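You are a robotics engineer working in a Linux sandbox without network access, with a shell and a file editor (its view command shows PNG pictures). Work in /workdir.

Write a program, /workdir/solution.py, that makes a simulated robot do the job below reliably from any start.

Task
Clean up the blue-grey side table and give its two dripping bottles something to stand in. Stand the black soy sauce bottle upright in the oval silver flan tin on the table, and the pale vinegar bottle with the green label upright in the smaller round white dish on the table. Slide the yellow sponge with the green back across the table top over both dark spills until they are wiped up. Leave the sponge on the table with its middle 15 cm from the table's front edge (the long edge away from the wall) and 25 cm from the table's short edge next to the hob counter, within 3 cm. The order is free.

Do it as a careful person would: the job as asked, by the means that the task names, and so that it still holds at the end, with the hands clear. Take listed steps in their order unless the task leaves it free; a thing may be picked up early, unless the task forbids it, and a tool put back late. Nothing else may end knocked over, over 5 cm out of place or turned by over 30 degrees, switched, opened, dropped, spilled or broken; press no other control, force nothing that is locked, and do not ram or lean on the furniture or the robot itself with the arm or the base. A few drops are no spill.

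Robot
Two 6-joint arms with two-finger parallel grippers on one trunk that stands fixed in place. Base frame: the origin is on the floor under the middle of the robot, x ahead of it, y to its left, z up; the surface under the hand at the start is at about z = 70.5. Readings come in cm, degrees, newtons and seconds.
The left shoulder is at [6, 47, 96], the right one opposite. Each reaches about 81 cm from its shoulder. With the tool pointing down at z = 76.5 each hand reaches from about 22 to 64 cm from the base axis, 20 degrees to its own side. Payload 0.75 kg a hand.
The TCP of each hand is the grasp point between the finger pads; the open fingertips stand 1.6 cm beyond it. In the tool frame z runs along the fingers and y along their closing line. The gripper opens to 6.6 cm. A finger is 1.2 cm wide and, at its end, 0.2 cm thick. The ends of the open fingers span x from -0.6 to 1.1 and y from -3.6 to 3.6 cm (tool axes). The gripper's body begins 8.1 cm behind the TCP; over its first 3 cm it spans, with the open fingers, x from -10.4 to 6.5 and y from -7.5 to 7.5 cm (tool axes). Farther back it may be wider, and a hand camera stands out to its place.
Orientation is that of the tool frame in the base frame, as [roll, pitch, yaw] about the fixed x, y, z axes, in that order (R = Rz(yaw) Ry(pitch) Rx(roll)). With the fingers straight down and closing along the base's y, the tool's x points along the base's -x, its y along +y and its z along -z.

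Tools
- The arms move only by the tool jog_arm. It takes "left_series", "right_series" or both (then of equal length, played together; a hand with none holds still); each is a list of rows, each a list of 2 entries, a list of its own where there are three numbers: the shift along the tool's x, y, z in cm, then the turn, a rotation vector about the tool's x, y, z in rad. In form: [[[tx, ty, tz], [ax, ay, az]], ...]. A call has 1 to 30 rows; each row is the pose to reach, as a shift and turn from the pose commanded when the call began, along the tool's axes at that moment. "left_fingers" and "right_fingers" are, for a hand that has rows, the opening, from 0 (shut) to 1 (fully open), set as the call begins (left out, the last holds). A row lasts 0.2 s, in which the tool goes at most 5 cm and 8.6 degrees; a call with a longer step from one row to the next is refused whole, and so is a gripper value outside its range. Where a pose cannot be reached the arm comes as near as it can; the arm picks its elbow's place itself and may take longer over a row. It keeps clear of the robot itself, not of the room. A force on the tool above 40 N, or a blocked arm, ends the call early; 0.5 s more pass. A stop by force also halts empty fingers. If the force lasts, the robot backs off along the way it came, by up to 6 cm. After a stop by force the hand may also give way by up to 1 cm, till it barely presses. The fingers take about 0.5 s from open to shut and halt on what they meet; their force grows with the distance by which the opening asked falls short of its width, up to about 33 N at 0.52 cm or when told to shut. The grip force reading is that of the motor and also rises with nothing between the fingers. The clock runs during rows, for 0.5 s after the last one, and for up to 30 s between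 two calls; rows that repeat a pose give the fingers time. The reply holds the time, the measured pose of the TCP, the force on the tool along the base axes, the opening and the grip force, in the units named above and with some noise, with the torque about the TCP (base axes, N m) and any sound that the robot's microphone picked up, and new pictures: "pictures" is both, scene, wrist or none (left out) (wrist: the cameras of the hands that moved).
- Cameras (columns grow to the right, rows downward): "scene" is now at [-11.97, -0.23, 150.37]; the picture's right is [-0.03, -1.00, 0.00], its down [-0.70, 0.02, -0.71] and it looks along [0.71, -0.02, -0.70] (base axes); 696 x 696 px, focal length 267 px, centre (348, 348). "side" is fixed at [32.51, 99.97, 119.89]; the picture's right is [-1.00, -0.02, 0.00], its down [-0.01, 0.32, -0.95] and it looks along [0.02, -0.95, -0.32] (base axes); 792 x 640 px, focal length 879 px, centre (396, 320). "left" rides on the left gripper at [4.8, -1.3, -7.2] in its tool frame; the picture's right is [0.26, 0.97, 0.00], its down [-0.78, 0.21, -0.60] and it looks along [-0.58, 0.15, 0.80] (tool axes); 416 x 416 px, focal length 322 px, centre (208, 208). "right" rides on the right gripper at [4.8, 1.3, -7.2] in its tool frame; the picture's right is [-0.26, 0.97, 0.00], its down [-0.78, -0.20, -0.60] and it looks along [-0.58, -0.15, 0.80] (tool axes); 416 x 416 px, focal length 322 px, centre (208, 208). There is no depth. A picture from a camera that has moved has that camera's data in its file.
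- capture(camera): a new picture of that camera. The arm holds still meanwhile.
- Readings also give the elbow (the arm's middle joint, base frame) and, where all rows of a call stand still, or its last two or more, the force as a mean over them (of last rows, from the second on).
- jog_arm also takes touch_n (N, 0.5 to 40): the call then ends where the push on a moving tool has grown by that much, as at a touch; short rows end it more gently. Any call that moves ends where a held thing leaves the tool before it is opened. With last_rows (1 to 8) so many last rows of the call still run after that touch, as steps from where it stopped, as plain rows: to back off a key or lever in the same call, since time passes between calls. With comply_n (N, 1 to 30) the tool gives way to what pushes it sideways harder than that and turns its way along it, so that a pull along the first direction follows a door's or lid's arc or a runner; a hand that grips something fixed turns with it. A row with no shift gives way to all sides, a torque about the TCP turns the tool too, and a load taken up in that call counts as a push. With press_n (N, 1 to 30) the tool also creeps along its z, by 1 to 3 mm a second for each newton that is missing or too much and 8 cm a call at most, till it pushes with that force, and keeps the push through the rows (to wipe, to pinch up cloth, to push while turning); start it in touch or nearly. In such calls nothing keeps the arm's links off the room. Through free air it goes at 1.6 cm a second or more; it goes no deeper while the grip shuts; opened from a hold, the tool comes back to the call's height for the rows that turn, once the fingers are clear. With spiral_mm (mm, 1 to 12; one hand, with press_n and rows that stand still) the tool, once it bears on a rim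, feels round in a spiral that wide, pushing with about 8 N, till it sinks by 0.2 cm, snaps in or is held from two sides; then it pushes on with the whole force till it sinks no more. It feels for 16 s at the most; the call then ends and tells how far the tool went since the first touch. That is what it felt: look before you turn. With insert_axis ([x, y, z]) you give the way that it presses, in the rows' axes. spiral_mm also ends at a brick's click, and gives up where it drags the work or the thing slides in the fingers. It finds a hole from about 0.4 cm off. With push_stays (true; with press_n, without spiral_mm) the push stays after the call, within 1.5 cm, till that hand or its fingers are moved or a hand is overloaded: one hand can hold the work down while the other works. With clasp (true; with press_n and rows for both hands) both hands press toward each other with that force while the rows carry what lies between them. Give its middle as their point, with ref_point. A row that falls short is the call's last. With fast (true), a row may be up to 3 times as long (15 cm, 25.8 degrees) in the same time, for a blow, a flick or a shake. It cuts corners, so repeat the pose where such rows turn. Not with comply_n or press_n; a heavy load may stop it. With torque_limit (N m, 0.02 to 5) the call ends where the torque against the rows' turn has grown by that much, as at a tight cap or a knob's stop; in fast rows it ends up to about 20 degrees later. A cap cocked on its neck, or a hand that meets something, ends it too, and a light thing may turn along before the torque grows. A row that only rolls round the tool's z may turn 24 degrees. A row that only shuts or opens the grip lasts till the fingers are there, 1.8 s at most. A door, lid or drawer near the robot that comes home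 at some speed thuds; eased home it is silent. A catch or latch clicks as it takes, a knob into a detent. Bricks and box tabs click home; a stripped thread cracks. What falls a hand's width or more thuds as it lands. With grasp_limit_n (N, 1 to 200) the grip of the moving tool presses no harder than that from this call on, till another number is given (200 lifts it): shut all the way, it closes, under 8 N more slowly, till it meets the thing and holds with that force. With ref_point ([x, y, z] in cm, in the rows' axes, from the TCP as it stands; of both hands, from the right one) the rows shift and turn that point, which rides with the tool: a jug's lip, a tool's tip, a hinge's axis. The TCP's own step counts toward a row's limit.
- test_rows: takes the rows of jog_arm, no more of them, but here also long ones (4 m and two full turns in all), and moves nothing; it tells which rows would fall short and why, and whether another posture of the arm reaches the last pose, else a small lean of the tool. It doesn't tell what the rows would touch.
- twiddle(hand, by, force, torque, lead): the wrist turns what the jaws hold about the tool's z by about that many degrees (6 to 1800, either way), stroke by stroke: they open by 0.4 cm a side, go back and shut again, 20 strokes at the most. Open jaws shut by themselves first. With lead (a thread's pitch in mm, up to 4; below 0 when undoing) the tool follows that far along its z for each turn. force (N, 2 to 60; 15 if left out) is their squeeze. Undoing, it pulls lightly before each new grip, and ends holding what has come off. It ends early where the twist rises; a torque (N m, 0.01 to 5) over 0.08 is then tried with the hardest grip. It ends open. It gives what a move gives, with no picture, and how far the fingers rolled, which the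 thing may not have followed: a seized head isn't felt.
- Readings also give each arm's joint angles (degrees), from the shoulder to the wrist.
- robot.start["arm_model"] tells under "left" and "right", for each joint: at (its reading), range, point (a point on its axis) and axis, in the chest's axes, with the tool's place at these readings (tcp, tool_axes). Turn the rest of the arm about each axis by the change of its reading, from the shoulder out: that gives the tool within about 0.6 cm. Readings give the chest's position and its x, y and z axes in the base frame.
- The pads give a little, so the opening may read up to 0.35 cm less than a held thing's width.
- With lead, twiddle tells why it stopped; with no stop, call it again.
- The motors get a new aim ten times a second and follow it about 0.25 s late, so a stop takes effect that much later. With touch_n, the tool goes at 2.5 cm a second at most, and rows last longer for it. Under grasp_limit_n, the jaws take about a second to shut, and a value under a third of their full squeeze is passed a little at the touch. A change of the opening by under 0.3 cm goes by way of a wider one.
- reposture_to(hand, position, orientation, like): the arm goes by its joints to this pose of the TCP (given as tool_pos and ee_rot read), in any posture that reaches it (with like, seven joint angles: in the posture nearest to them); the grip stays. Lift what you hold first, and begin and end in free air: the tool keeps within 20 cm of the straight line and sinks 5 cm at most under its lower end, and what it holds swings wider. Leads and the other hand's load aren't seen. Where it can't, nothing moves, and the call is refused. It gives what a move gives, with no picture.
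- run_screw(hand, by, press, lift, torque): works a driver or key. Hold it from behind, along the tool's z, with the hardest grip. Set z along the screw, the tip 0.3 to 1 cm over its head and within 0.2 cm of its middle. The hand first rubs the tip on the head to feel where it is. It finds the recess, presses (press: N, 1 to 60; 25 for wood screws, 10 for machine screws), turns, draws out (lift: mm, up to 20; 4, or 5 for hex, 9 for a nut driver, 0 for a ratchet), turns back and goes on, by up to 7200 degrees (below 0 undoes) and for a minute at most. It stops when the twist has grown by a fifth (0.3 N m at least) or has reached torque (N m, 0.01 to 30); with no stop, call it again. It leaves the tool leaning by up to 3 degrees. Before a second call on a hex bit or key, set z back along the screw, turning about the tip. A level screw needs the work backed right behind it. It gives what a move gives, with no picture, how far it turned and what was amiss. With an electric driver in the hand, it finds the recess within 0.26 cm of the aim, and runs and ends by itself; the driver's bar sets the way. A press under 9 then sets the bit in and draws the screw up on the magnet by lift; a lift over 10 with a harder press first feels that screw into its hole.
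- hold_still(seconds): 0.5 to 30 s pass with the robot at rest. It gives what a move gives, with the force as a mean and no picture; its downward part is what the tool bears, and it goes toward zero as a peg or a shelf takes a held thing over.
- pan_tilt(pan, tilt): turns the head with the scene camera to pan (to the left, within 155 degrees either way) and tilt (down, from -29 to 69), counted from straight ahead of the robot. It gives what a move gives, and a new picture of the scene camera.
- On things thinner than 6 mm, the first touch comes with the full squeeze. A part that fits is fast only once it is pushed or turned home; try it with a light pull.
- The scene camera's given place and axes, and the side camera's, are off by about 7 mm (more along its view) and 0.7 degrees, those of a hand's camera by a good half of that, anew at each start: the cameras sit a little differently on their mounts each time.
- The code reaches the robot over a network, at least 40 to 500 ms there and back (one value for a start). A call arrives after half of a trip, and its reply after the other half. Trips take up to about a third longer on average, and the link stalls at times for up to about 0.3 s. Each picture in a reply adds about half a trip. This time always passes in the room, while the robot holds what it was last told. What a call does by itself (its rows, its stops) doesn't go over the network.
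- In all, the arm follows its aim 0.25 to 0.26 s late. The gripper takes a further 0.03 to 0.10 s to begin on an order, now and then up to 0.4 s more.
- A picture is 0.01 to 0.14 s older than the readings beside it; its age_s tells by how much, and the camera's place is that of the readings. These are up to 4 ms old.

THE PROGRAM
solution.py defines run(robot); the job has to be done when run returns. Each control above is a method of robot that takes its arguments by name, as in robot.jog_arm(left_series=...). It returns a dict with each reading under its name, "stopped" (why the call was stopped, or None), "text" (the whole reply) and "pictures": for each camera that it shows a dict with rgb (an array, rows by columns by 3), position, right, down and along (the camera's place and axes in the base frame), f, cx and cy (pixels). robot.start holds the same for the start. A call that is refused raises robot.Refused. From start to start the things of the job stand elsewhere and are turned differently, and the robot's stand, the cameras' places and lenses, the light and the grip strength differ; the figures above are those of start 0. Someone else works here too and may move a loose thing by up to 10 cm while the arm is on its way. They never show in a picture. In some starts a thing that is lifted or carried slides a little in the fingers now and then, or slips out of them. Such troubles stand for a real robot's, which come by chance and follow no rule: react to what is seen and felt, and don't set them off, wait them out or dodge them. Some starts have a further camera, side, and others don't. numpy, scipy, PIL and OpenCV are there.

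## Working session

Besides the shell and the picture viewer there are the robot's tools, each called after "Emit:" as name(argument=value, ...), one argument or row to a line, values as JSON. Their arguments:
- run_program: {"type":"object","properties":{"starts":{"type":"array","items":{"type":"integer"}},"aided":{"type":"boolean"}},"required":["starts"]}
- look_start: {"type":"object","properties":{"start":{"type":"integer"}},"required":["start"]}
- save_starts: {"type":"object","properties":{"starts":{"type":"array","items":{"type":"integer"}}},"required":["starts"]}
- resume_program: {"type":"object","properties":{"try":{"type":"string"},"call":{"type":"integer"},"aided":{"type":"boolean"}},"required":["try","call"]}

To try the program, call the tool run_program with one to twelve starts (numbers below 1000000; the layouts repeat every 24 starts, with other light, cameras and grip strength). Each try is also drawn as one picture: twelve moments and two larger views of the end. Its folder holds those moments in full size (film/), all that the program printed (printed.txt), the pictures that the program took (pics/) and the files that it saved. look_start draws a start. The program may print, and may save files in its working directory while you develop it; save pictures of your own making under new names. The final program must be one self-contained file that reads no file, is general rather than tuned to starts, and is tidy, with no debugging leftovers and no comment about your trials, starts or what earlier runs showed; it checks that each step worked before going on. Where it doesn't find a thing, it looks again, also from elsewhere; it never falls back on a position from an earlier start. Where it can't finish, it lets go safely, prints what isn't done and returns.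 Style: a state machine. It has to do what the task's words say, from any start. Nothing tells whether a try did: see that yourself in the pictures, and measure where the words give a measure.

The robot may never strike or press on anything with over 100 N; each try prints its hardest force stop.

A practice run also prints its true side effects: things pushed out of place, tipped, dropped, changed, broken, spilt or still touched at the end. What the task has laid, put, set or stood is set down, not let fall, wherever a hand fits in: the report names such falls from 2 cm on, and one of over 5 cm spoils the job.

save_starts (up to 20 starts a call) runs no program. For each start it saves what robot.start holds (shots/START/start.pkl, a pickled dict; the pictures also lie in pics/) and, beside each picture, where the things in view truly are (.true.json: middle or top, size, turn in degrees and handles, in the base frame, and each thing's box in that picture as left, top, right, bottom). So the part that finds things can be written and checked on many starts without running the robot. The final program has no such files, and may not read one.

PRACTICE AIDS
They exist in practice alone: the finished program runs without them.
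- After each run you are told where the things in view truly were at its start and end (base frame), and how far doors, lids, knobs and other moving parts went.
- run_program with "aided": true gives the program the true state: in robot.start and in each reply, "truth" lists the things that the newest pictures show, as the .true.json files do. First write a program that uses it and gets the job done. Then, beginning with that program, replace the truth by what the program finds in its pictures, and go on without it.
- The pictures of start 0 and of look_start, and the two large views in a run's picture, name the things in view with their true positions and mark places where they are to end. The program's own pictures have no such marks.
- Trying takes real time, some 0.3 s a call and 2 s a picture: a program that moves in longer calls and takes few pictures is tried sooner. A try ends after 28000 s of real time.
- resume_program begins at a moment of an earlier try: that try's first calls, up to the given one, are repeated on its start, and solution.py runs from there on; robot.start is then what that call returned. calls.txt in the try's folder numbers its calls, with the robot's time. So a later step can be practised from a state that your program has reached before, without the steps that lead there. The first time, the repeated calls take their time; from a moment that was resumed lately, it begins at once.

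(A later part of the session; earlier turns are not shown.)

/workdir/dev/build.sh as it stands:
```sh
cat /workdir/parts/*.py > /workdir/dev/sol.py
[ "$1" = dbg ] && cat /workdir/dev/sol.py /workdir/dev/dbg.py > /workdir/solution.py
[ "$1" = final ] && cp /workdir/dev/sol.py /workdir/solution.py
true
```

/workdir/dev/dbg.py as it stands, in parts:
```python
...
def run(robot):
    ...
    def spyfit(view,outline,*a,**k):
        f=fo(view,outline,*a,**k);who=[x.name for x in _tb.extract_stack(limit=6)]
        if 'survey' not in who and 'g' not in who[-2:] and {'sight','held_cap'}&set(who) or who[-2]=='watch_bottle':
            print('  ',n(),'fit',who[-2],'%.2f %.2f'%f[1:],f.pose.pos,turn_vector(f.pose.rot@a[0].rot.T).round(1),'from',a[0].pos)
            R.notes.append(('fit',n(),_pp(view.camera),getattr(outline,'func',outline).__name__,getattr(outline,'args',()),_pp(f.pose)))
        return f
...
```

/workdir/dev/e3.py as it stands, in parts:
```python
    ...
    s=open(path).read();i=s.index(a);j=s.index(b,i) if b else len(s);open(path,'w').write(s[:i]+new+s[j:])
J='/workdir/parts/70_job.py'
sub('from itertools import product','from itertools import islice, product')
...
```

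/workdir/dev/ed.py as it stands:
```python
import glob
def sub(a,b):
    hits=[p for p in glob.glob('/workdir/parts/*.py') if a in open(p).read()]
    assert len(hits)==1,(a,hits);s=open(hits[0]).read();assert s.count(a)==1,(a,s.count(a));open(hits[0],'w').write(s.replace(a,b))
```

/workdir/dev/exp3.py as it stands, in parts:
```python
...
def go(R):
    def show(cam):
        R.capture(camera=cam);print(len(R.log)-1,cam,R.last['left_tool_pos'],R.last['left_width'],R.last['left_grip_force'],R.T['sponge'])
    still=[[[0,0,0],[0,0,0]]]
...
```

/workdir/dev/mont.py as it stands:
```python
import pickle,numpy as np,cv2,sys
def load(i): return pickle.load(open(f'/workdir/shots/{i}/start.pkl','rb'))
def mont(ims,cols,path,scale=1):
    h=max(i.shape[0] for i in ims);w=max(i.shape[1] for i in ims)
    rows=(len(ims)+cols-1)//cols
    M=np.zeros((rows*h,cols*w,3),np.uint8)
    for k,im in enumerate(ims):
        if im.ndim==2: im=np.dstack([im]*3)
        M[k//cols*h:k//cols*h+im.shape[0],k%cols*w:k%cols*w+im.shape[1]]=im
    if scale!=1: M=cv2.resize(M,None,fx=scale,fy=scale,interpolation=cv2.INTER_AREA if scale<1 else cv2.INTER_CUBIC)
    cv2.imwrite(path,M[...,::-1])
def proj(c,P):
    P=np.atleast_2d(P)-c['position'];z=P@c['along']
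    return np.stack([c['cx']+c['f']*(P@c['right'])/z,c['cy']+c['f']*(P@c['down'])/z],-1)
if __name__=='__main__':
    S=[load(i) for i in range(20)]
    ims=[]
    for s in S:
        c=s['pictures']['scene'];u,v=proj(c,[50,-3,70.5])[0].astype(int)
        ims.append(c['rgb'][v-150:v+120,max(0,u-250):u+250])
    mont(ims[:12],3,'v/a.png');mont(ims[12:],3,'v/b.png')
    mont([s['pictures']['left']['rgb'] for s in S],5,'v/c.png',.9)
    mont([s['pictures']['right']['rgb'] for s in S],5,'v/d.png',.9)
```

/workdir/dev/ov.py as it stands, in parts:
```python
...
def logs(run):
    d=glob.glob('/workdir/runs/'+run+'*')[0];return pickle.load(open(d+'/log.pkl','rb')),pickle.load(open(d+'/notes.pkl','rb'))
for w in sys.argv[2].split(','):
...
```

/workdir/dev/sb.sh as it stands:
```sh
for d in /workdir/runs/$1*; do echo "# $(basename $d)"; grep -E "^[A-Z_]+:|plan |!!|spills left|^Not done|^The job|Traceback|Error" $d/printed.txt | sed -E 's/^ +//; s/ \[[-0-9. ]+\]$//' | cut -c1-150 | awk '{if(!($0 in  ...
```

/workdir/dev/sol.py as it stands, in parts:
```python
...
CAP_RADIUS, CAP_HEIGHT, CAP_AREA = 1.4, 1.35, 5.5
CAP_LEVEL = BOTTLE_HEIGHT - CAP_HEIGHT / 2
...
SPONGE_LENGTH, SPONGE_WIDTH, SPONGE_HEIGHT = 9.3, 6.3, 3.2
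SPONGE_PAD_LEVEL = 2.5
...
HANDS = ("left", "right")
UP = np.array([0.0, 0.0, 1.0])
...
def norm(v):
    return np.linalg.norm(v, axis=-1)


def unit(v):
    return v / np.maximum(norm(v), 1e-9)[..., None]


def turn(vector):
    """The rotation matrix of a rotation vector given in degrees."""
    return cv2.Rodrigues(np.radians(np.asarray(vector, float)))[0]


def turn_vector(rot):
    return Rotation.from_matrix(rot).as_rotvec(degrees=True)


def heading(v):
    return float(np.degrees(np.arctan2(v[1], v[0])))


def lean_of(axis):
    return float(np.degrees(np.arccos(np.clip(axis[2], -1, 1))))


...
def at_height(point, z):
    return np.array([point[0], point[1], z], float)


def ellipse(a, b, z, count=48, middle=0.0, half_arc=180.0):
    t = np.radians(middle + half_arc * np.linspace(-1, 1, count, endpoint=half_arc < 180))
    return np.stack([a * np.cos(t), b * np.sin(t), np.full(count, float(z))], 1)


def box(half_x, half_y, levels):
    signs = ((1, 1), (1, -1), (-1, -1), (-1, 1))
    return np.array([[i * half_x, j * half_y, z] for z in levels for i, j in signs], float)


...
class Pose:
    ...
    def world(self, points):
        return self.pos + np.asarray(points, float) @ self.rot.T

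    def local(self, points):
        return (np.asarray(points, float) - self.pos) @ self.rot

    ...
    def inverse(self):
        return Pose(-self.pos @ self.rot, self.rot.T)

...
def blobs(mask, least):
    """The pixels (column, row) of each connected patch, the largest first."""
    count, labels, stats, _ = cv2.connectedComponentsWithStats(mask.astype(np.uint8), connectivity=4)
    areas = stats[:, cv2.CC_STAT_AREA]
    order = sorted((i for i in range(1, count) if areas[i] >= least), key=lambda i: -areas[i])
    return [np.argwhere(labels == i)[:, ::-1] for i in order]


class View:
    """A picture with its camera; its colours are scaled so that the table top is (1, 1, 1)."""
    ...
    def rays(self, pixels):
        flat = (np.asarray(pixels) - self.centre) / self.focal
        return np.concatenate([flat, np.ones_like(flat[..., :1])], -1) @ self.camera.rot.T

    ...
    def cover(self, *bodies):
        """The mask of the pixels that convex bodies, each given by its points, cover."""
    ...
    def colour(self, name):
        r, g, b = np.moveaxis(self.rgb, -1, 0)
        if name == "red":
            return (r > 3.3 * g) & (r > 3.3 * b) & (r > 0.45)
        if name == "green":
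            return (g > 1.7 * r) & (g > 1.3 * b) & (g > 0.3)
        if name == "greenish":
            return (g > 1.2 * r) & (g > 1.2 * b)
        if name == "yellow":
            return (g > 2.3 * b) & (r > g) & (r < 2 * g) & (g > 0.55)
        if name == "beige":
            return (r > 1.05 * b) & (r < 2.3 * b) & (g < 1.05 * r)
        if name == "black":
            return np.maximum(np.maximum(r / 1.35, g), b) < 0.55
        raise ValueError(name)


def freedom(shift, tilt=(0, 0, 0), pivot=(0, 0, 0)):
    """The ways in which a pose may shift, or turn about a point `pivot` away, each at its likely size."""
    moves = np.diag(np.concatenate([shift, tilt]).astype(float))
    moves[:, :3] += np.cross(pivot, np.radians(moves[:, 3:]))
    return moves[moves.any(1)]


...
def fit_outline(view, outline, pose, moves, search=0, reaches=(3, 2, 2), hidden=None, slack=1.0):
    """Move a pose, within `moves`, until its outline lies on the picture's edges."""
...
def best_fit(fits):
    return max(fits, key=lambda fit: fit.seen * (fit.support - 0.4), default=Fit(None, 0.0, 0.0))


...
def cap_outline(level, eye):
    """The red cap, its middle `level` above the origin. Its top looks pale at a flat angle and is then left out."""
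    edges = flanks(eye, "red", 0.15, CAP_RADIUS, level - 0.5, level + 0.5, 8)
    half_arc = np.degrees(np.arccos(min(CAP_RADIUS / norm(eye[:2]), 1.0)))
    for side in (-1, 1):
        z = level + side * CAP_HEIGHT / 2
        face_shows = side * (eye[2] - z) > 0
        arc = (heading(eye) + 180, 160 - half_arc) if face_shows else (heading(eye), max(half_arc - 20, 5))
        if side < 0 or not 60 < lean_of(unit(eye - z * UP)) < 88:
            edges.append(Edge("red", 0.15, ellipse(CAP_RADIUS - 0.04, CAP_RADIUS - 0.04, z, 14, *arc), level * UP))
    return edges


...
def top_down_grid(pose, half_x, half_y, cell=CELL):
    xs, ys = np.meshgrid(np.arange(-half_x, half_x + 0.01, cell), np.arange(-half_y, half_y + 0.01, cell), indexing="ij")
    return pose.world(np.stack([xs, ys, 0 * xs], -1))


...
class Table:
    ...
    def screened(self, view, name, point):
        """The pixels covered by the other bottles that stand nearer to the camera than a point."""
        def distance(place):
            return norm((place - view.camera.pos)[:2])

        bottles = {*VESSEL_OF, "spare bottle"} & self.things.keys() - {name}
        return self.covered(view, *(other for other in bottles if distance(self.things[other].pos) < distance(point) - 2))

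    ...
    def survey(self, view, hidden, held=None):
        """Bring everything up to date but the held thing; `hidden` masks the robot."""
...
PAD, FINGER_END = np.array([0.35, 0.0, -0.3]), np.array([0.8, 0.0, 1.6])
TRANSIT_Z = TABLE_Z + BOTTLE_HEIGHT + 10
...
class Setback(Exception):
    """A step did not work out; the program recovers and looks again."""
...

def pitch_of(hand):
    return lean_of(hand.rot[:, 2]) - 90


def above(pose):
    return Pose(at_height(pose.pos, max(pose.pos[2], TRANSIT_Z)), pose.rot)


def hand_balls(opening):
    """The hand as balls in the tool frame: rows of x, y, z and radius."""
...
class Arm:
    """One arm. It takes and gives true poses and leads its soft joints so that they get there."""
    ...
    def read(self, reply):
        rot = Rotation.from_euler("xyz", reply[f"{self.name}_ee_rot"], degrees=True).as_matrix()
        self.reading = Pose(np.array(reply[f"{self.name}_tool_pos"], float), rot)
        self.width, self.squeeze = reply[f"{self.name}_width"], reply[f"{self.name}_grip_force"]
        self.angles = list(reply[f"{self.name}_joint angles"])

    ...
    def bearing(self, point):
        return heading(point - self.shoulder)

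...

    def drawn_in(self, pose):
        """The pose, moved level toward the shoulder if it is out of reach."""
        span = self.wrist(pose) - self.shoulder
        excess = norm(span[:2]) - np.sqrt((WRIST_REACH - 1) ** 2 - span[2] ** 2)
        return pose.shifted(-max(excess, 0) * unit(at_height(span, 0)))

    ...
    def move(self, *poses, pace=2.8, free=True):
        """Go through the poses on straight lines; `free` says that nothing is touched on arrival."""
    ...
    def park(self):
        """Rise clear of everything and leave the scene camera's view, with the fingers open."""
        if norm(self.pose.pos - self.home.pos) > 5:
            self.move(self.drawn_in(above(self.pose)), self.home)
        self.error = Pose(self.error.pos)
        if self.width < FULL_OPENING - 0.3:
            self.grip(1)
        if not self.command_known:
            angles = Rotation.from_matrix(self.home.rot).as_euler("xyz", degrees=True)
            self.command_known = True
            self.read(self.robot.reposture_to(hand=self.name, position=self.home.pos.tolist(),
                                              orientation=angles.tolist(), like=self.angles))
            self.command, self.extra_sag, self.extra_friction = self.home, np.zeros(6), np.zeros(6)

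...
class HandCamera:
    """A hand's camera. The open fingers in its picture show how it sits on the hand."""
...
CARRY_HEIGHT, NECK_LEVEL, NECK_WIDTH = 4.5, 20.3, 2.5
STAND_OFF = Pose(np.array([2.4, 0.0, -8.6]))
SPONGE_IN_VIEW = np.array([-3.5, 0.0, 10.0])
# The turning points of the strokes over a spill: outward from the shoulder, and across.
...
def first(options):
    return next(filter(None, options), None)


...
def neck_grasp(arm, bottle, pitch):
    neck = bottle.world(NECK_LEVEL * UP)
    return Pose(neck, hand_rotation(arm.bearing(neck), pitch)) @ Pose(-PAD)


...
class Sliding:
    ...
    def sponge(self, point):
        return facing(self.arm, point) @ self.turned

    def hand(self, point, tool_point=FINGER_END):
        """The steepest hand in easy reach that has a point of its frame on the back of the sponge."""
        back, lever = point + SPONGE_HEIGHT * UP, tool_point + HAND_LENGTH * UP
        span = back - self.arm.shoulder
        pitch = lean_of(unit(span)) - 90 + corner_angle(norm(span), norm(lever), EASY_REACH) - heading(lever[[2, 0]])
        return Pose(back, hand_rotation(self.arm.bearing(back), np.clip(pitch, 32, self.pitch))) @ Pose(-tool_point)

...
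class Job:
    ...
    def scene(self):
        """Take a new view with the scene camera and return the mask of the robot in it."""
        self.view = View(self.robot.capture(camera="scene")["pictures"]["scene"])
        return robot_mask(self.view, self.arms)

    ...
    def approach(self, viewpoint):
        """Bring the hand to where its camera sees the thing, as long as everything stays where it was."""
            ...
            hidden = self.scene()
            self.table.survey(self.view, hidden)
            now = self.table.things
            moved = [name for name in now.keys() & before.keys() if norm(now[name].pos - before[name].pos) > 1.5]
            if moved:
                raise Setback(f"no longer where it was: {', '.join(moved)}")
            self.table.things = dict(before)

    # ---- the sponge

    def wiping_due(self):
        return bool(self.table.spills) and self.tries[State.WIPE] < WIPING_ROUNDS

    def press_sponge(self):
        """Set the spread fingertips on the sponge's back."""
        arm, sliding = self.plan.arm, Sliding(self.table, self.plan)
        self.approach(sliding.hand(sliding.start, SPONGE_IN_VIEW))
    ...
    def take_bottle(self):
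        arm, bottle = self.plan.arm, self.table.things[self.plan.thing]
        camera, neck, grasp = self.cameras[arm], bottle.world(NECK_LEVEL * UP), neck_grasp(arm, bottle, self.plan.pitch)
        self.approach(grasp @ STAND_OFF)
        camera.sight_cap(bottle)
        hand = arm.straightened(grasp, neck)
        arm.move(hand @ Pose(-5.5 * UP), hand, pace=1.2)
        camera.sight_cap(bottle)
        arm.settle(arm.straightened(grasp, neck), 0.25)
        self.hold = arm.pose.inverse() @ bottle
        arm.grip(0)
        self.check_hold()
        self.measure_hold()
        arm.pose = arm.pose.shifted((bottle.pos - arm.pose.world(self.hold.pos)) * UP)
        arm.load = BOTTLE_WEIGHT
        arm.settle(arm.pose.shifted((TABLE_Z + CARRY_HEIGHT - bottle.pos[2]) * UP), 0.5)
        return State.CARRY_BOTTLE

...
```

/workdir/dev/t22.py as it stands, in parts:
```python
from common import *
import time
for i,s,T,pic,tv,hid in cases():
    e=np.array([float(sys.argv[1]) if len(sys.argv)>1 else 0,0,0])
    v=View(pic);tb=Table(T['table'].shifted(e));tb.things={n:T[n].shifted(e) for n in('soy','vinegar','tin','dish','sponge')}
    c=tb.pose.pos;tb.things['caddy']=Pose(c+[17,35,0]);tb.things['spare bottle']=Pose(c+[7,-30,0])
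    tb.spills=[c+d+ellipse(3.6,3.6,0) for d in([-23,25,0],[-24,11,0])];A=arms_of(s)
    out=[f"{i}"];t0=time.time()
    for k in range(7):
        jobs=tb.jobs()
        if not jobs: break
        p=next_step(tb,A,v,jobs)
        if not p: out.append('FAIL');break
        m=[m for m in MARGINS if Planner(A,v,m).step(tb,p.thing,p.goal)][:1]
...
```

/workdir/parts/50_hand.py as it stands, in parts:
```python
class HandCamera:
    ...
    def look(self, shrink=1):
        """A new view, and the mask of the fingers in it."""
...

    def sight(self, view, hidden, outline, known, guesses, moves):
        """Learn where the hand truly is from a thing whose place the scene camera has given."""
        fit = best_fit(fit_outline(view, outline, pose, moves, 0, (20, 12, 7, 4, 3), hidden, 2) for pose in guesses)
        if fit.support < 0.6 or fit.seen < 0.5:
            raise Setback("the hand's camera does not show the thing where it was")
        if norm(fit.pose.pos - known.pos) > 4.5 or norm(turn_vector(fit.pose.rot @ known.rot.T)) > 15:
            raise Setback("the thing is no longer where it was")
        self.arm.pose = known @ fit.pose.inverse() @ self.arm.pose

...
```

```bash
cd /workdir/dev; python - <<'E'
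from ed import sub
sub('''        face_shows = side * (eye[2] - z) > 0
        arc = (heading(eye) + 180, 160 - half_arc) if face_shows else (heading(eye), max(half_arc - 20, 5))
''','''        top_shows = side > 0 and eye[2] > z
        arc = (heading(eye) + 180, 160 - half_arc) if top_shows else (heading(eye), max(half_arc - 20, 5))
''')
sub('''        if name == "green":
            return (g > 1.7''','''        if name == "reddish":
            return (r > 2.6 * g) & (r > 2.6 * b) & (r > 0.15)
        if name == "green":
            return (g > 1.7''')
s=open('/workdir/parts/50_hand.py').read()
i=s.index('    def sight(self')
s=s[:i]+'''    def learn(self, known, seen):
        """Learn where the hand truly is from a thing whose place the scene camera has given."""
        pose = known @ seen.inverse() @ self.arm.pose
        error = self.arm.reading.inverse() @ pose
        if norm(error.pos) > 7 or norm(turn_vector(error.rot)) > 18:
            raise Setback("the thing is no longer where it was")
        self.arm.pose = pose

    def sight(self, view, hidden, outline, known, guesses, moves):
        fit = best_fit(fit_outline(view, outline, pose, moves, 0, (20, 12, 7, 4, 3), hidden, 2) for pose in guesses)
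        plain = fit.support > 0.6 and fit.seen > 0.5
        if plain:
            self.learn(known, fit.pose)
        return plain

    def cap_freedom(self, shift):
        """A cap's outline shows its place and how it leans sideways."""
        outward = turn(self.arm.bearing(self.arm.pose.pos) * UP)[:, 0]
        return np.vstack([freedom([shift] * 3), [0, 0, 0, *(4 * outward)]])

    def sight_cap(self, bottle):
        """Tell whether a bottle's cap shows plainly; a mere red patch still gives its direction."""
        view, hidden = self.look()
        cap, eye = bottle @ Pose(CAP_LEVEL * UP), view.camera.pos
        patches = [view.rays(pixels.mean(0)) * view.focal * (CAP_AREA / len(pixels)) ** 0.5
                   for pixels in blobs(view.colour("reddish") & ~hidden, 250)]
        if not patches:
            return False
        ray = unit(min(patches, key=lambda patch: norm(eye + patch - cap.pos)))
        guesses = [Pose(eye + (norm(cap.pos - eye) + beyond) * ray, cap.rot) for beyond in (0, -1.5, 1.5, -3, 3)]
        if self.sight(view, hidden, partial(cap_outline, 0), cap, guesses, self.cap_freedom(1.5)):
            return True
        self.learn(cap, guesses[0])
        return False

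    def sight_sponge(self, sponge):
        view, hidden = self.look()
        places = [Pose(point, sponge.rot) for point in top_down_grid(sponge, 5, 5, 1).reshape(-1, 3)]
        green = view.colour("greenish") & ~hidden
        pad = box(SPONGE_LENGTH / 2, SPONGE_WIDTH / 2, [SPONGE_PAD_LEVEL, SPONGE_HEIGHT])
        places.sort(key=lambda pose: np.sum(0.5 - green[view.cover(pose.world(pad)) & ~hidden]))
        moves = freedom([1.5, 1.5, 0.3], [3, 3, 5], self.arm.pose.pos - sponge.pos)
        plain = self.sight(view, hidden, sponge_outline, sponge, places[:4], moves)
        self.arm.error = Pose(self.arm.error.pos)
        return plain

    def sponge_under_fingers(self):
        view, hidden = self.look()
        core = np.vstack([ellipse(2, 2, z, 12) for z in (0, -2)])
        under = view.cover(self.arm.pose.world(FINGER_END) + core) & ~hidden
        return under.any() and (view.colour("greenish") | view.colour("yellowish"))[under].mean() > 0.6

    def held_cap(self, expected):
        """Where the held cap is in the tool frame."""
        view, _ = self.look()
        fit = fit_outline(view, partial(cap_outline, 0), self.arm.pose @ expected, self.cap_freedom(0.5),
                          45, (16, 10, 6, 3), slack=3)
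        if fit.support < 0.4 or fit.seen < 0.5:
            raise Setback("the hand's camera does not show the cap between the fingers")
        return self.arm.pose.local(fit.pose.pos)


'''
open('/workdir/parts/50_hand.py','w').write(s)
E
cat > t30.py <<'E'
"""hand pictures of runs: colour masks"""
from common import *
ims=[]
for w in sys.argv[1].split(','):
    run,i=w.split('/');L=pickle.load(open(glob.glob('/workdir/runs/'+run)[0]+'/log.pkl','rb'));n,k,r=L[int(i)];cam=k['camera']
    v=View(r['pictures'][cam],None,View(L[0][2]['pictures'][cam]).white)
    im=np.uint8((np.float32(r['pictures'][cam]['rgb'])/255)**.7*255);m=im.copy()
    R,G,B=np.moveaxis(v.rgb,-1,0)
    m[v.colour('reddish')]=(255,0,255);m[v.colour('greenish')]=(0,255,255);m[(G>1.8*B)&(G>.5*R)&~v.colour('greenish')]=(255,255,0)
    ims+=[im,m]
mont(ims,6,'/workdir/v/a.png',0.55)
E
sh build.sh; python - <<'E'
import pickle,glob
for d in sorted(glob.glob('/workdir/runs/007*')):
    L=pickle.load(open(d+'/log.pkl','rb'))
    print(d[-2:],[(i,k['camera'][0]) for i,(n,k,r) in enumerate(L) if n=='capture' and k['camera']!='scene'][:30])
E
```

```text
26 [(10, 'l'), (12, 'l'), (15, 'l'), (17, 'l'), (20, 'l'), (29, 'l'), (37, 'l'), (41, 'l'), (44, 'l'), (47, 'l'), (49, 'l'), (52, 'l'), (61, 'r'), (63, 'r'), (66, 'r'), (68, 'r'), (71, 'r'), (74, 'r'), (80, 'r')]
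33 [(10, 'r'), (17, 'r'), (24, 'r'), (31, 'r'), (38, 'r'), (45, 'r'), (52, 'r'), (59, 'l'), (63, 'l'), (66, 'l'), (69, 'l'), (71, 'l'), (75, 'l'), (77, 'l'), (80, 'l'), (82, 'l'), (91, 'r'), (93, 'r'), (96, 'r'), (98, 'r'), (101, 'r'), (107, 'r')]
34 [(10, 'l'), (12, 'l'), (19, 'l'), (21, 'l'), (28, 'l'), (30, 'l'), (37, 'l'), (39, 'l'), (46, 'l'), (48, 'l'), (55, 'l'), (57, 'l'), (64, 'l'), (66, 'l'), (73, 'l'), (77, 'l'), (80, 'l'), (83, 'l'), (85, 'l'), (88, 'l'), (90, 'l'), (99, 'r'), (101, 'r'), (104, 'r'), (106, 'r'), (109, 'r'), (112, 'r'), (118, 'r')]
35 [(10, 'l'), (14, 'l'), (18, 'l'), (21, 'l'), (23, 'l'), (27, 'l'), (29, 'l'), (32, 'l'), (34, 'l'), (43, 'r'), (45, 'r'), (48, 'r'), (51, 'r'), (54, 'r'), (63, 'r'), (71, 'r'), (73, 'r'), (76, 'r'), (78, 'r'), (81, 'r'), (87, 'r')]
36 [(10, 'r'), (17, 'r'), (24, 'r'), (31, 'r'), (38, 'r'), (45, 'r'), (52, 'r'), (59, 'l'), (63, 'l'), (71, 'l'), (75, 'l'), (83, 'l'), (87, 'l'), (95, 'l'), (99, 'l'), (107, 'l'), (111, 'l'), (119, 'l'), (123, 'l'), (131, 'l'), (135, 'l'), (143, 'r'), (145, 'r'), (148, 'r'), (150, 'r'), (153, 'r'), (160, 'r')]
37 [(10, 'r'), (12, 'r'), (15, 'r'), (23, 'r'), (25, 'r'), (28, 'r'), (30, 'r'), (33, 'r'), (42, 'r'), (50, 'l'), (54, 'l'), (57, 'l'), (60, 'l'), (62, 'l'), (66, 'l'), (68, 'l'), (71, 'l'), (73, 'l'), (82, 'r'), (84, 'r'), (87, 'r'), (95, 'r'), (97, 'r'), (100, 'r'), (102, 'r'), (116, 'r'), (118, 'r'), (121, 'r'), (129, 'r'), (131, 'r')]
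```

```bash
cd /workdir/dev; python t30.py 007*26/10,007*26/41,007*33/10,007*33/66,007*34/12,007*34/80,007*35/21,007*36/10,007*36/63,007*37/15,007*37/57,007*37/82
```

```text
(no output)
```

View /workdir/v/a.png

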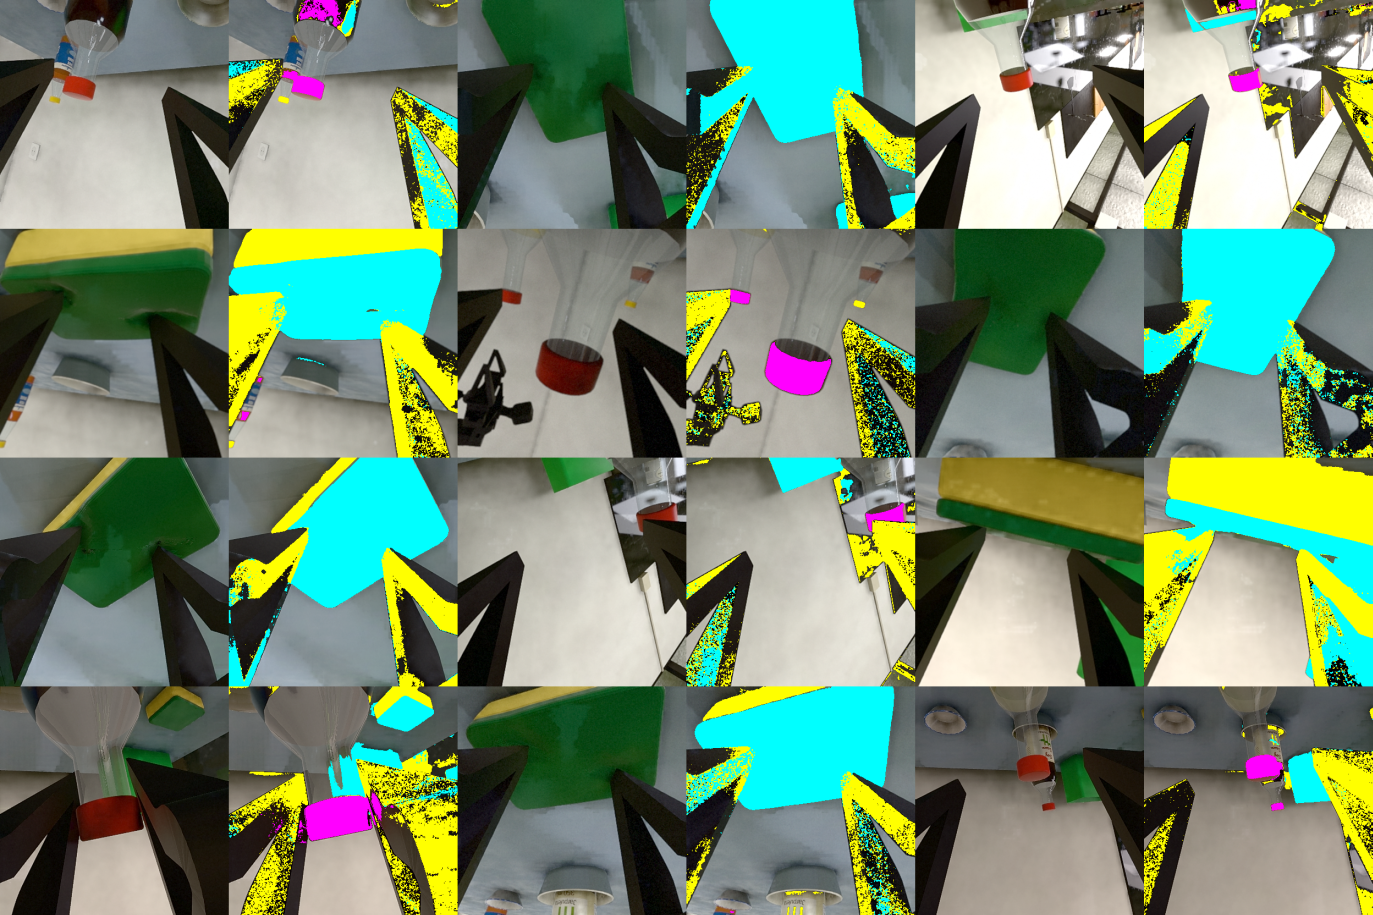

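```bash
cd /workdir/dev; cat > t31.py <<'E'
from common import *
for d in sorted(glob.glob('/workdir/runs/00[57]*')):
    L=pickle.load(open(d+'/log.pkl','rb'));c=0
    for i,(n,k,r) in enumerate(L):
        if n=='capture' and k['camera']!='scene' and L[i-1][2].get(k['camera']+'_width',6.6)>6.4:
            cam=k['camera'];v=View(r['pictures'][cam],None,View(L[0][2]['pictures'][cam]).white)
            B=blobs(v.colour('reddish'),250)
            if B and (i<14 or i>60) and c<4:
                c+=1;print(d[-11:],i,*['%d r%s g%.2f b%.2f |'%(len(p),np.percentile(x[:,0],[10,50,90]),np.median(x[:,1]/x[:,0]),np.median(x[:,2]/x[:,0])) for p in B[:3] for x in [v.rgb[p[:,1],p[:,0]]]])
E
python t31.py
```

```text
/005_start0 63 1225 r[1.66 1.75 2.22] g0.21 b0.12 |
/005_start0 65 1757 r[1.61 1.72 1.91] g0.17 b0.07 | 1092 r[1.71 1.77 2.29] g0.20 b0.11 |
/005_start0 68 398 r[1.55 1.78 2.17] g0.20 b0.12 |
/005_start0 74 1177 r[1.66 1.76 2.27] g0.20 b0.11 |
/005_start3 61 8096 r[1.84 2.4  2.56] g0.11 b0.02 | 482 r[1.42 1.69 1.94] g0.14 b0.05 |
/005_start3 94 1901 r[1.31 1.74 1.98] g0.11 b0.02 | 546 r[0.94 1.08 1.16] g0.36 b0.02 |
/005_start3 96 7921 r[1.37 1.89 2.09] g0.11 b0.02 |
007_start26 10 2023 r[0.16 0.19 0.31] g0.23 b0.06 | 2007 r[1.56 2.09 2.34] g0.12 b0.02 |
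007_start26 12 6078 r[1.15 1.55 1.75] g0.08 b0.01 | 665 r[0.94 1.11 1.27] g0.34 b0.02 |
007_start26 61 1913 r[1.17 1.48 1.78] g0.12 b0.02 |
007_start26 63 5315 r[0.9  1.3  1.49] g0.10 b0.01 |
007_start33 10 1543 r[1.18 1.51 1.87] g0.16 b0.04 | 501 r[0.19 0.21 0.24] g0.24 b0.02 |
007_start33 91 2298 r[1.18 1.38 1.61] g0.13 b0.02 |
007_start33 93 5916 r[0.85 1.08 1.21] g0.11 b0.01 | 394 r[0.36 0.76 0.86] g0.36 b0.02 |
007_start34 10 1452 r[1.   1.31 1.6 ] g0.12 b0.03 | 391 r[0.94 1.11 1.16] g0.34 b0.03 | 383 r[1.11 1.45 1.78] g0.14 b0.04 |
007_start34 12 6806 r[0.37 0.56 0.81] g0.07 b0.02 | 722 r[0.76 0.99 1.32] g0.12 b0.03 |
007_start34 64 1500 r[0.84 1.19 1.42] g0.10 b0.02 | 398 r[0.86 1.01 1.07] g0.34 b0.02 | 392 r[0.98 1.34 1.57] g0.13 b0.03 |
007_start34 66 7869 r[0.41 0.59 0.78] g0.07 b0.01 | 718 r[0.81 1.08 1.41] g0.13 b0.04 |
007_start35 71 1701 r[1.22 1.51 1.65] g0.11 b0.02 | 477 r[0.73 0.88 0.98] g0.37 b0.02 |
007_start35 73 8218 r[0.96 1.27 1.42] g0.09 b0.01 | 1327 r[0.71 0.84 0.93] g0.36 b0.01 |
007_start36 10 1390 r[0.53 1.06 1.5 ] g0.11 b0.03 |
007_start36 143 3350 r[0.94 1.08 1.3 ] g0.10 b0.02 | 641 r[0.57 0.67 0.72] g0.36 b0.01 |
007_start36 145 6404 r[0.85 1.11 1.26] g0.09 b0.01 | 293 r[0.65 0.72 0.79] g0.37 b0.02 |
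007_start37 10 2209 r[1.27 1.46 1.86] g0.11 b0.02 | 261 r[0.2  0.25 0.3 ] g0.22 b0.06 |
007_start37 12 6840 r[0.83 1.05 1.17] g0.08 b0.01 |
007_start37 82 2313 r[0.96 1.23 1.52] g0.10 b0.02 | 258 r[0.95 1.25 1.47] g0.10 b0.02 |
007_start37 84 7754 r[0.99 1.27 1.44] g0.09 b0.01 |
```

```bash
cd /workdir/dev; grep -n "reddish\|yellowish\|top_shows\|def learn" ../parts/*.py; grep -n "sight_cap\|sight_sponge\|approach(" ../parts/70_job.py
```

```text
../parts/10_view.py:106:        if name == "reddish":
../parts/20_outlines.py:39:        top_shows = side > 0 and eye[2] > z
../parts/20_outlines.py:40:        arc = (heading(eye) + 180, 160 - half_arc) if top_shows else (heading(eye), max(half_arc - 20, 5))
../parts/50_hand.py:32:    def learn(self, known, seen):
../parts/50_hand.py:57:                   for pixels in blobs(view.colour("reddish") & ~hidden, 250)]
../parts/50_hand.py:82:        return under.any() and (view.colour("greenish") | view.colour("yellowish"))[under].mean() > 0.6
113:    def approach(self, viewpoint):
134:        self.approach(sliding.hand(sliding.start, SPONGE_IN_VIEW))
135:        self.cameras[arm].sight_sponge(self.table.things["sponge"])
187:        self.approach(grasp @ STAND_OFF)
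188:        camera.sight_cap(bottle)
191:        camera.sight_cap(bottle)
```

```bash
cd /workdir/dev; python - <<'E'
from ed import sub
sub('''        if name == "reddish":
            return (r > 2.6 * g) & (r > 2.6 * b) & (r > 0.15)
''','')
sub('(r > 3.3 * b) & (r > 0.45)','(r > 3.3 * b) & (r > 0.38)')
sub('''        if name == "beige":''','''        if name == "yellowish":
            return (g > 1.8 * b) & (r < 2 * g)
        if name == "beige":''')
s=open('/workdir/parts/50_hand.py').read()
i=s.index('    def learn(self');j=s.index('    def sponge_under_fingers')
s=s[:i]+'''    def sight(self, view, hidden, outline, known, guesses, moves):
        """Learn where the hand truly is from a thing whose place the scene camera has given.

        Tell whether the thing's outline shows plainly; if not, the first guess serves for the next look.
        """
        if not guesses:
            return False
        fit = best_fit(fit_outline(view, outline, pose, moves, 0, (20, 12, 7, 4, 3), hidden, 2) for pose in guesses)
        plain = fit.support > 0.6 and fit.seen > 0.5
        pose = known @ (fit.pose if plain else guesses[0]).inverse() @ self.arm.pose
        error = self.arm.reading.inverse() @ pose
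        if norm(error.pos) > 7 or norm(turn_vector(error.rot)) > 18:
            raise Setback("the thing is no longer where it was")
        self.arm.pose = pose
        return plain

    def cap_freedom(self, shift):
        """A cap's outline shows its place and how it leans sideways."""
        outward = turn(self.arm.bearing(self.arm.pose.pos) * UP)[:, 0]
        return np.vstack([freedom([shift] * 3), [0, 0, 0, *(4 * outward)]])

    def sight_cap(self, bottle):
        view, hidden = self.look()
        cap, eye = bottle @ Pose(CAP_LEVEL * UP), view.camera.pos
        patches = [view.rays(pixels.mean(0)) * view.focal * (CAP_AREA / len(pixels)) ** 0.5
                   for pixels in blobs(view.colour("red"), 250)]
        patches.sort(key=lambda patch: norm(eye + patch - cap.pos))
        guesses = [Pose(eye + (norm(cap.pos - eye) + beyond) * unit(patch), cap.rot)
                   for patch in patches[:1] for beyond in (0, -1.5, 1.5, -3, 3)]
        return self.sight(view, hidden, partial(cap_outline, 0), cap, guesses, self.cap_freedom(1.5))

    def sight_sponge(self, sponge):
        def overlap(pose):
            pad = pose.world(box(SPONGE_LENGTH / 2, SPONGE_WIDTH / 2, [SPONGE_PAD_LEVEL, SPONGE_HEIGHT]))
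            return np.sum(green[view.cover(pad) & ~hidden] - 0.5)

        view, hidden = self.look()
        green = view.colour("greenish")
        places = [Pose(point, sponge.rot) for point in top_down_grid(sponge, 5, 5, 1).reshape(-1, 3)]
        guesses = [pose for pose in sorted(places, key=overlap, reverse=True)[:4] if overlap(pose) > 0]
        moves = freedom([1.5, 1.5, 0.3], [3, 3, 5], self.arm.pose.pos - sponge.pos)
        plain = self.sight(view, hidden, sponge_outline, sponge, guesses, moves)
        self.arm.error = Pose(self.arm.error.pos)
        return plain

'''+s[j:]
open('/workdir/parts/50_hand.py','w').write(s)

s=open('/workdir/parts/70_job.py').read()
i=s.index('    def approach(self');j=s.index('    # ---- the sponge')
s=s[:i]+'''    def approach(self, pose):
        """Move the hand toward its thing, and check that everything has stayed where it was."""
        self.plan.arm.move(pose)
        before, hidden = dict(self.table.things), self.scene()
        self.table.survey(self.view, hidden)
        now = self.table.things
        moved = [name for name in now.keys() & before.keys() if norm(now[name].pos - before[name].pos) > 1.5]
        if moved:
            raise Setback(f"no longer where it was: {', '.join(moved)}")
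        self.table.things = before

    def get_in_sight(self, viewpoint, sight):
        for _ in range(3):
            self.approach(viewpoint)
            if sight(self.table.things[self.plan.thing]):
                return
        raise Setback("the hand's camera does not show the thing where it was")

'''+s[j:]
open('/workdir/parts/70_job.py','w').write(s)
sub('''        self.approach(sliding.hand(sliding.start, SPONGE_IN_VIEW))
        self.cameras[arm].sight_sponge(self.table.things["sponge"])
''','''        viewpoint = sliding.hand(sliding.start, SPONGE_IN_VIEW)
        self.approach(arm.above(viewpoint))
        self.get_in_sight(viewpoint, self.cameras[arm].sight_sponge)
''')
sub('''        self.approach(grasp @ STAND_OFF)
        camera.sight_cap(bottle)
''','''        self.approach(arm.above(neck_grasp(arm, bottle, LOOKOUT_PITCH) @ LOOKOUT))
        camera.sight_cap(bottle)
        self.get_in_sight(grasp @ STAND_OFF, camera.sight_cap)
''')
sub('''pace=1.2)
        camera.sight_cap(bottle)
''','''pace=1.2)
        if not camera.sight_cap(bottle):
            raise Setback("the hand's camera does not show the cap between the fingers")
''')
sub('''def pitch_of(hand):
    return lean_of(hand.rot[:, 2]) - 90


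def above(pose):
    return Pose(at_height(pose.pos, max(pose.pos[2], TRANSIT_Z)), pose.rot)


''','')
sub('''    def drawn_in(self, pose):
        """The pose, moved level toward the shoulder if it is out of reach."""
''','''    def above(self, pose):
        """The pose lifted clear of everything, and moved level toward the shoulder if that is out of reach."""
        pose = Pose(at_height(pose.pos, max(pose.pos[2], TRANSIT_Z)), pose.rot)
''')
sub('self.move(self.drawn_in(above(self.pose)), self.home)','self.move(self.above(self.pose), self.home)')
sub('''STAND_OFF = Pose(np.array([2.4, 0.0, -8.6]))
''','''LOOKOUT, LOOKOUT_PITCH = Pose(-13 * UP), 60
STAND_OFF = Pose(np.array([2.4, 0.0, -8.6]))
''')
E
sh build.sh; grep -n "drawn_in\|pitch_of\|[^.]above(" sol.py mock.py t22.py; cat mock.py | head -120
```

```text
sol.py:886:    def above(self, pose):
from common import *
import sol,time
class Mock:
    class Refused(Exception): pass
    def __init__(m,i,stop_at=()):
        m.start=s=load(i);T=truth(i);m.c=c=T['table'].pos;m.table=T['table'];m.T={n:T[n] for n in('soy','vinegar','tin','dish','sponge')}
        m.T['caddy']=Pose(c+[17,35,0]);m.T['spare bottle']=Pose(c+[7,-30,0]);m.A={a.name:a for a in arms_of(s)}
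        m.cmd={h:m.A[h].command for h in HANDS};m.p={h:m.A[h].reading for h in HANDS};m.w=dict.fromkeys(HANDS,6.6);m.held={};m.t=0;m.n=0;m.stop_at=stop_at;m.rub=0;m.room=9;m.reach=0;m.pics=0
    def reply(m,stopped=None):
        r=dict(m.start,stopped=stopped,time_s=round(m.t,1))
        for h in HANDS:
            r[h+'_tool_pos']=m.p[h].pos.round(2);r[h+'_ee_rot']=Rotation.from_matrix(m.p[h].rot).as_euler('xyz',degrees=True).round(1);r[h+'_width']=m.w[h];r[h+'_grip_force']=20*(h in m.held)
        return r
    def go(m,h,c):
        a=m.A[h];m.cmd[h]=c;a.load=4.5*(m.held.get(h,[0])[0] in VESSEL_OF);sg,fr=a.losses(c);sg=sg-a.extra_sag;fr=fr-a.extra_friction;j=a.joints(c)+sg;old=a.joints(m.p[h]);p=a.pose_at(j+np.clip(wrap(old-j,180),-fr,fr))
        m.reach=max(m.reach,norm(a.wrist(c)-a.shoulder));S=m.T['sponge']
        if h in m.held:
            n,hold=m.held[h];q=p@hold;floor=70.5+sum(VESSELS[v].seat for v in VESSELS if norm((q.pos-m.T[v].pos)[:2])<2)
            if q.pos[2]<floor: p=p.shifted((floor-q.pos[2])*UP);m.rub+=n=='sponge'
            m.T[n]=p@hold
        elif p.world(FINGER_END)[2]<73.2 and norm(p.world(FINGER_END)-S.pos)<5: m.T['sponge']=S.shifted(at_height(p.world(FINGER_END)-m.p[h].world(FINGER_END),0));m.rub+=1
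        m.p[h]=p;tb=Table(m.table);tb.things=m.T;n=m.job.plan.thing if m.job.plan else None
        m.room=min(m.room,tb.clearance(np.vstack([a.balls(p,m.w[h]),posts_of(n,m.T[n])]) if h in m.held and m.T[n].pos[2]>74.8 else a.balls(p,m.w[h]),n))
    def jog_arm(m,**k):
        h='left' if 'left_series' in k else 'right';o=m.cmd[h];m.n+=1;rows=k[h+'_series'];m.t+=.8+.2*len(rows);assert len(rows)<=30
        stop=m.n in m.stop_at
        if h+'_fingers' in k:
            m.w[h]=6.6*k[h+'_fingers']
            if m.w[h]>6 and h in m.held:
                n=m.held.pop(h)[0];q=m.T[n]
                if q.pos[2]>72: print('DROP',n,q.pos)
                m.T[n]=Pose(at_height(q.pos,70.5),turn(q.yaw*UP))
            elif m.w[h]<6:
                for n,z in(('soy',20.3),('vinegar',20.3)):
                    if norm(m.T[n].pos+z*UP-m.p[h].pos)<2.5: m.held[h]=(n,m.p[h].inverse()@(m.T[n] if z>5 else Pose(at_height(m.p[h].world(FINGER_END),70.5),m.T[n].rot)));m.w[h]=max(m.w[h],2.4)
        for t,r in rows[:len(rows)//2] if stop else rows:
            c=o@Pose(np.array(t),turn(np.degrees(r)));assert norm(c.pos-m.cmd[h].pos)<5 and norm(turn_vector(c.rot@m.cmd[h].rot.T))<8.6;m.go(h,c)
        return m.reply('force' if stop else None)
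    def reposture_to(m,hand,position,orientation,like):
        m.go(hand,Pose(np.array(position),Rotation.from_euler('xyz',orientation,degrees=True).as_matrix()));return m.reply()
    def capture(m,camera): m.t+=.5;m.pics+=1;return m.start
def survey(t,view,hidden,held=None):
    t.things.update({n:p for n,p in M.T.items() if n!=held});t.rim_seen=dict.fromkeys(VESSELS,1.)
    if 'spill' in t.missing(): t.spills=[M.c+d+ellipse(3.25,3.75,0) for d in([-23,25,0],[-24,11,0])]
def inspect(t,v,h):
    if M.rub>100: t.wiped,t.spills=t.wiped+t.spills,[]
Table.survey=survey;Table.inspect_spills=inspect;sol.locate_table=lambda v,h:M.table
HandCamera.calibrate=HandCamera.sight_cap=HandCamera.sight_sponge=lambda *a:None
HandCamera.sponge_under_fingers=lambda c:True;Table.find_clutter=lambda *a:None
HandCamera.held_cap=lambda c,e:M.p[c.arm.name].local(M.T[M.job.plan.thing].world(CAP_LEVEL*UP))
sol.fit_outline=lambda v,o,*a,**k:Fit(M.T[o.args[0]],1,1)
def trial(i,stop_at=(),jitter=0):
    global M
    M=Mock(i,stop_at)
    if jitter:
        tb=Table(M.table);tb.things=M.T;n=np.random.choice(['soy','vinegar','tin','dish','sponge'])
        for _ in range(100):
            q=M.T[n].shifted(turn(np.random.rand()*360*UP)[:,0]*np.random.uniform(5,10));b=posts_of(n,q);b[:,2]=70.5
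            if tb.inset(q.pos)>4 and tb.clearance(b,n)>1: M.T[n]=q;print('  moved',n,q.pos[:2]-M.c[:2]);break
    M.job=Job(M);t0=time.time();M.job.run();print(i,stop_at,'sim %.0f calls %d room %.1f reach %.1f cpu %.1f'%(M.t,M.n,M.room,M.reach,time.time()-t0),{k:v for k,v in M.job.tries.items() if type(k) is str})
if __name__=='__main__':
    for i in range(20): trial(i,tuple(np.random.randint(3,70,2).tolist()) if 'stop' in sys.argv else (),'jit' in sys.argv)
```

```bash
cd /workdir/dev; python - <<'E'
from ed import sub
sub('''        fit = fit_outline(self.view, partial(bottle_outline, name), guess, freedom([0.5, 0.5, 0], [5, 5, 0], cap),
                          10, (4, 3, 2, 2), hidden | self.table.screened(self.view, name, guess.pos))
        seen = fit.seen > 0.3 and fit.support > 0.65
        if seen:
''','''        mask = hidden | self.table.screened(self.view, name, guess.pos)
        fits = (fit_outline(self.view, partial(bottle_outline, name), guess, freedom([shift, shift, 0], [5, 5, 0], cap),
                            search, (4, 3, 2, 2), mask) for shift, search in ((0.5, 10), (3, 22)))
        fit = first(fit for fit in fits if fit.seen > 0.3 and fit.support > 0.65)
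        if fit:
''')
sub('''        self.table.survey(self.view, hidden, name)
        return seen
''','''        self.table.survey(self.view, hidden, name)
        return fit is not None
''')
E
sed -i 's/HandCamera.sight_sponge=lambda \*a:None/HandCamera.sight_sponge=lambda *a:True/' mock.py
sed -i "s/or who\[-2\]=='watch_bottle':/or 'watch_bottle' in who and 'survey' not in who and 'g' not in who[who.index('watch_bottle'):]:/" dbg.py
sh build.sh
cat > t32.py <<'E'
"""replay hand-camera perception on logged runs"""
from common import *
import sol,re
fo=sol.fit_outline;F=[]
def spy(*a,**k): f=fo(*a,**k);F.append(f);return f
sol.fit_outline=spy
for d in sorted(glob.glob('/workdir/runs/'+sys.argv[1]+'*')):
    L=pickle.load(open(d+'/log.pkl','rb'));N=pickle.load(open(d+'/notes.pkl','rb'));txt=open(d+'/printed.txt').read()
    plans=[(int(a),b) for a,b in re.findall(r'== choose (\d+).*\n +plan (\w+)',txt)];out=[];cnt=Counter()
    R=types.SimpleNamespace(start=L[0][2]);C={h:HandCamera(R,Arm(R,h)) for h in HANDS}
    for i,(n,k,r) in enumerate(L):
        if n!='capture' or k['camera']=='scene': continue
        c=C[k['camera']];c.arm.read([x[2] for x in L[:i] if 'left_width' in x[2]][-1]);R.capture=lambda camera:r;p0,thing=[p for p in plans if p[0]<i][-1];F.clear()
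        T=[x for x in N if x[0]=='survey' and x[1]<=p0][-1][4];pose=Pose(*T[thing]);opened=c.arm.width>6.4
        cnt[thing,opened]+=1
        if cnt[thing,opened]>(3 if opened else 5): continue
        try:
            if thing=='sponge': res=c.sight_sponge(pose) if opened else c.sponge_under_fingers()
            elif opened: res=c.sight_cap(pose);hold=c.arm.pose.inverse()@pose@Pose(CAP_LEVEL*UP)
            else: res=c.held_cap(hold).round(1)
        except Setback as e: res='SETBACK'
        f=best_fit(F);out.append('%d %s %s'%(i,thing[:2],res)+(' %.2f %.2f'%f[1:] if F else '')+(' e%s'%c.arm.error.pos.round(1) if opened else ''))
    print(d[-11:],re.sub(' +',' ','; '.join(out)))
E
python t32.py 007
```

```text
007_start26 10 so True 1.00 1.00 e[ 1.7 1. -1.3]; 12 so True 1.00 1.00 e[ 2. 0.9 -0.9]; 15 so [-0.3 -0.1 -1.2] 1.00 0.75; 17 so [-0.3 -0.1 -1.1] 1.00 0.73; 20 so [-0.2 -0.1 -1.2] 1.00 0.77; 29 so [-0.3 -0.1 -1.1] 1.00 0.73; 37 sp True 0.97 1.00 e[ 1.3 2.1 -0.7]; 41 sp True; 44 sp True; 47 sp True; 49 sp True; 52 sp True; 61 vi True 1.00 1.00 e[ 1.2 0.6 -0. ]; 63 vi True 1.00 0.97 e[0.7 0.7 0.2]; 66 vi [-0.3 0. -1.2] 1.00 0.70; 68 vi [-0.3 0. -1.3] 1.00 0.70; 71 vi [-0.2 0. -1.4] 1.00 0.77; 74 vi [-0.3 -0. -1.3] 1.00 0.80; 80 vi [-0.3 0. -1.4] 1.00 0.77
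007_start33 10 so True 1.00 1.00 e[-0.8 2. 1.4]; 17 so True 1.00 0.95 e[-0.9 2. 1.4]; 24 so True 1.00 0.95 e[-0.9 2. 1.4]; 59 sp True 0.88 1.00 e[ 1.9 1. -0.1]; 63 sp True; 66 sp True; 69 sp True; 71 sp True; 75 sp True; 91 vi True 1.00 1.00 e[1. 1.2 0.6]; 93 vi True 1.00 0.98 e[0.6 1. 0.6]; 96 vi [-0.4 0.1 -1.2] 1.00 0.70; 98 vi [-0.4 0.1 -1.2] 1.00 0.66; 101 vi [-0.4 -0.1 -1.2] 1.00 0.70; 107 vi [-0.4 -0. -1.2] 1.00 0.75
007_start34 10 so True 1.00 1.00 e[0.7 0. 0.5]; 12 so False 1.00 0.41 e[ 0.3 -0.4 0. ]; 19 so True 1.00 1.00 e[0.6 0.1 0.5]; 73 sp True 1.00 1.00 e[-0.3 -0.5 -0.1]; 77 sp True; 80 sp True; 83 sp True; 85 sp True; 88 sp True; 99 vi True 1.00 1.00 e[-0.8 0.1 1. ]; 101 vi True 1.00 1.00 e[-0.9 -0.7 0.7]; 104 vi [-0.2 0.1 -1.1] 1.00 0.63; 106 vi [-0.2 0.1 -1.1] 1.00 0.60; 109 vi [-0.2 0.1 -1.2] 1.00 0.67; 112 vi [-0.2 0.1 -1.2] 1.00 0.70; 118 vi [-0.1 0.1 -1.3] 1.00 0.73
007_start35 10 sp True 1.00 1.00 e[ 0.2 -0.8 -0.1]; 14 sp True; 18 sp True; 21 sp True; 23 sp True; 27 sp True; 43 so True 1.00 1.00 e[ 0.9 -0.5 -0.6]; 45 so True 1.00 0.75 e[ 0.7 -0.2 -0.2]; 48 so [-0.3 0.2 -1.3] 1.00 0.50; 51 so [-0.3 0. -1.3] 1.00 0.45; 54 so [-0.2 0.1 -1.3] 1.00 0.61; 63 so [-0.3 0.1 -1.3] 1.00 0.70; 71 vi True 1.00 1.00 e[-0.1 -0.3 -0.6]; 73 vi True 1.00 1.00 e[-0. -0.2 -0.3]; 76 vi [-0.4 0.2 -1.2] 1.00 0.70; 78 vi [-0.4 0.2 -1.2] 1.00 0.64; 81 vi [-0.4 -0.2 -1.2] 1.00 0.55; 87 vi [-0.4 0.2 -1.2] 1.00 0.59
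007_start36 10 so SETBACK 0.16 0.86 e[0. 0. 0.]; 17 so SETBACK 0.02 0.00 e[0. 0. 0.]; 24 so SETBACK 0.02 0.00 e[0. 0. 0.]; 59 sp True 0.91 1.00 e[ 2.4 -0.5 0.2]; 63 sp True; 71 sp True 0.95 1.00 e[ 2.5 -0.5 0.2]; 75 sp True; 83 sp True 0.95 1.00 e[ 2.5 -0.5 0.3]; 87 sp True; 99 sp True; 111 sp True; 143 vi True 1.00 1.00 e[ 3. -2.1 0. ]; 145 vi True 1.00 1.00 e[ 2.4 -2.2 0.2]; 148 vi [-0.3 0.1 -1. ] 1.00 0.66; 150 vi [-0.3 0.1 -1. ] 1.00 0.64; 153 vi [-0.3 -0. -1.1] 1.00 0.75; 160 vi [-0.3 0.1 -1.1] 1.00 0.61
007_start37 10 so True 1.00 1.00 e[-0.3 1.7 0.6]; 12 so True 1.00 1.00 e[-0.7 1.6 0.7]; 15 so [-0.4 0.1 -1.3] 1.00 0.80; 23 so True 1.00 1.00 e[-0.3 1.8 0.6]; 28 so [-2.9 2.4 7.1] 1.00 0.43; 30 so [-2.8 2.4 7.2] 1.00 0.40; 33 so SETBACK 1.00 0.30; 42 so SETBACK 1.00 0.27; 50 sp True 0.97 1.00 e[ 0.1 -0.1 -0.1]; 54 sp True; 57 sp True; 60 sp True; 62 sp True; 66 sp True; 82 vi True 1.00 1.00 e[-0. 1.7 0.6]; 84 vi True 1.00 0.93 e[-0.4 1.5 0.5]; 87 vi [-0.1 0.1 -1.3] 1.00 0.80; 95 vi True 1.00 1.00 e[-0. 1.7 0.6]; 100 vi SETBACK 1.00 0.33; 102 vi SETBACK 1.00 0.23; 121 vi SETBACK 1.00 0.30; 134 vi SETBACK 1.00 0.33
```

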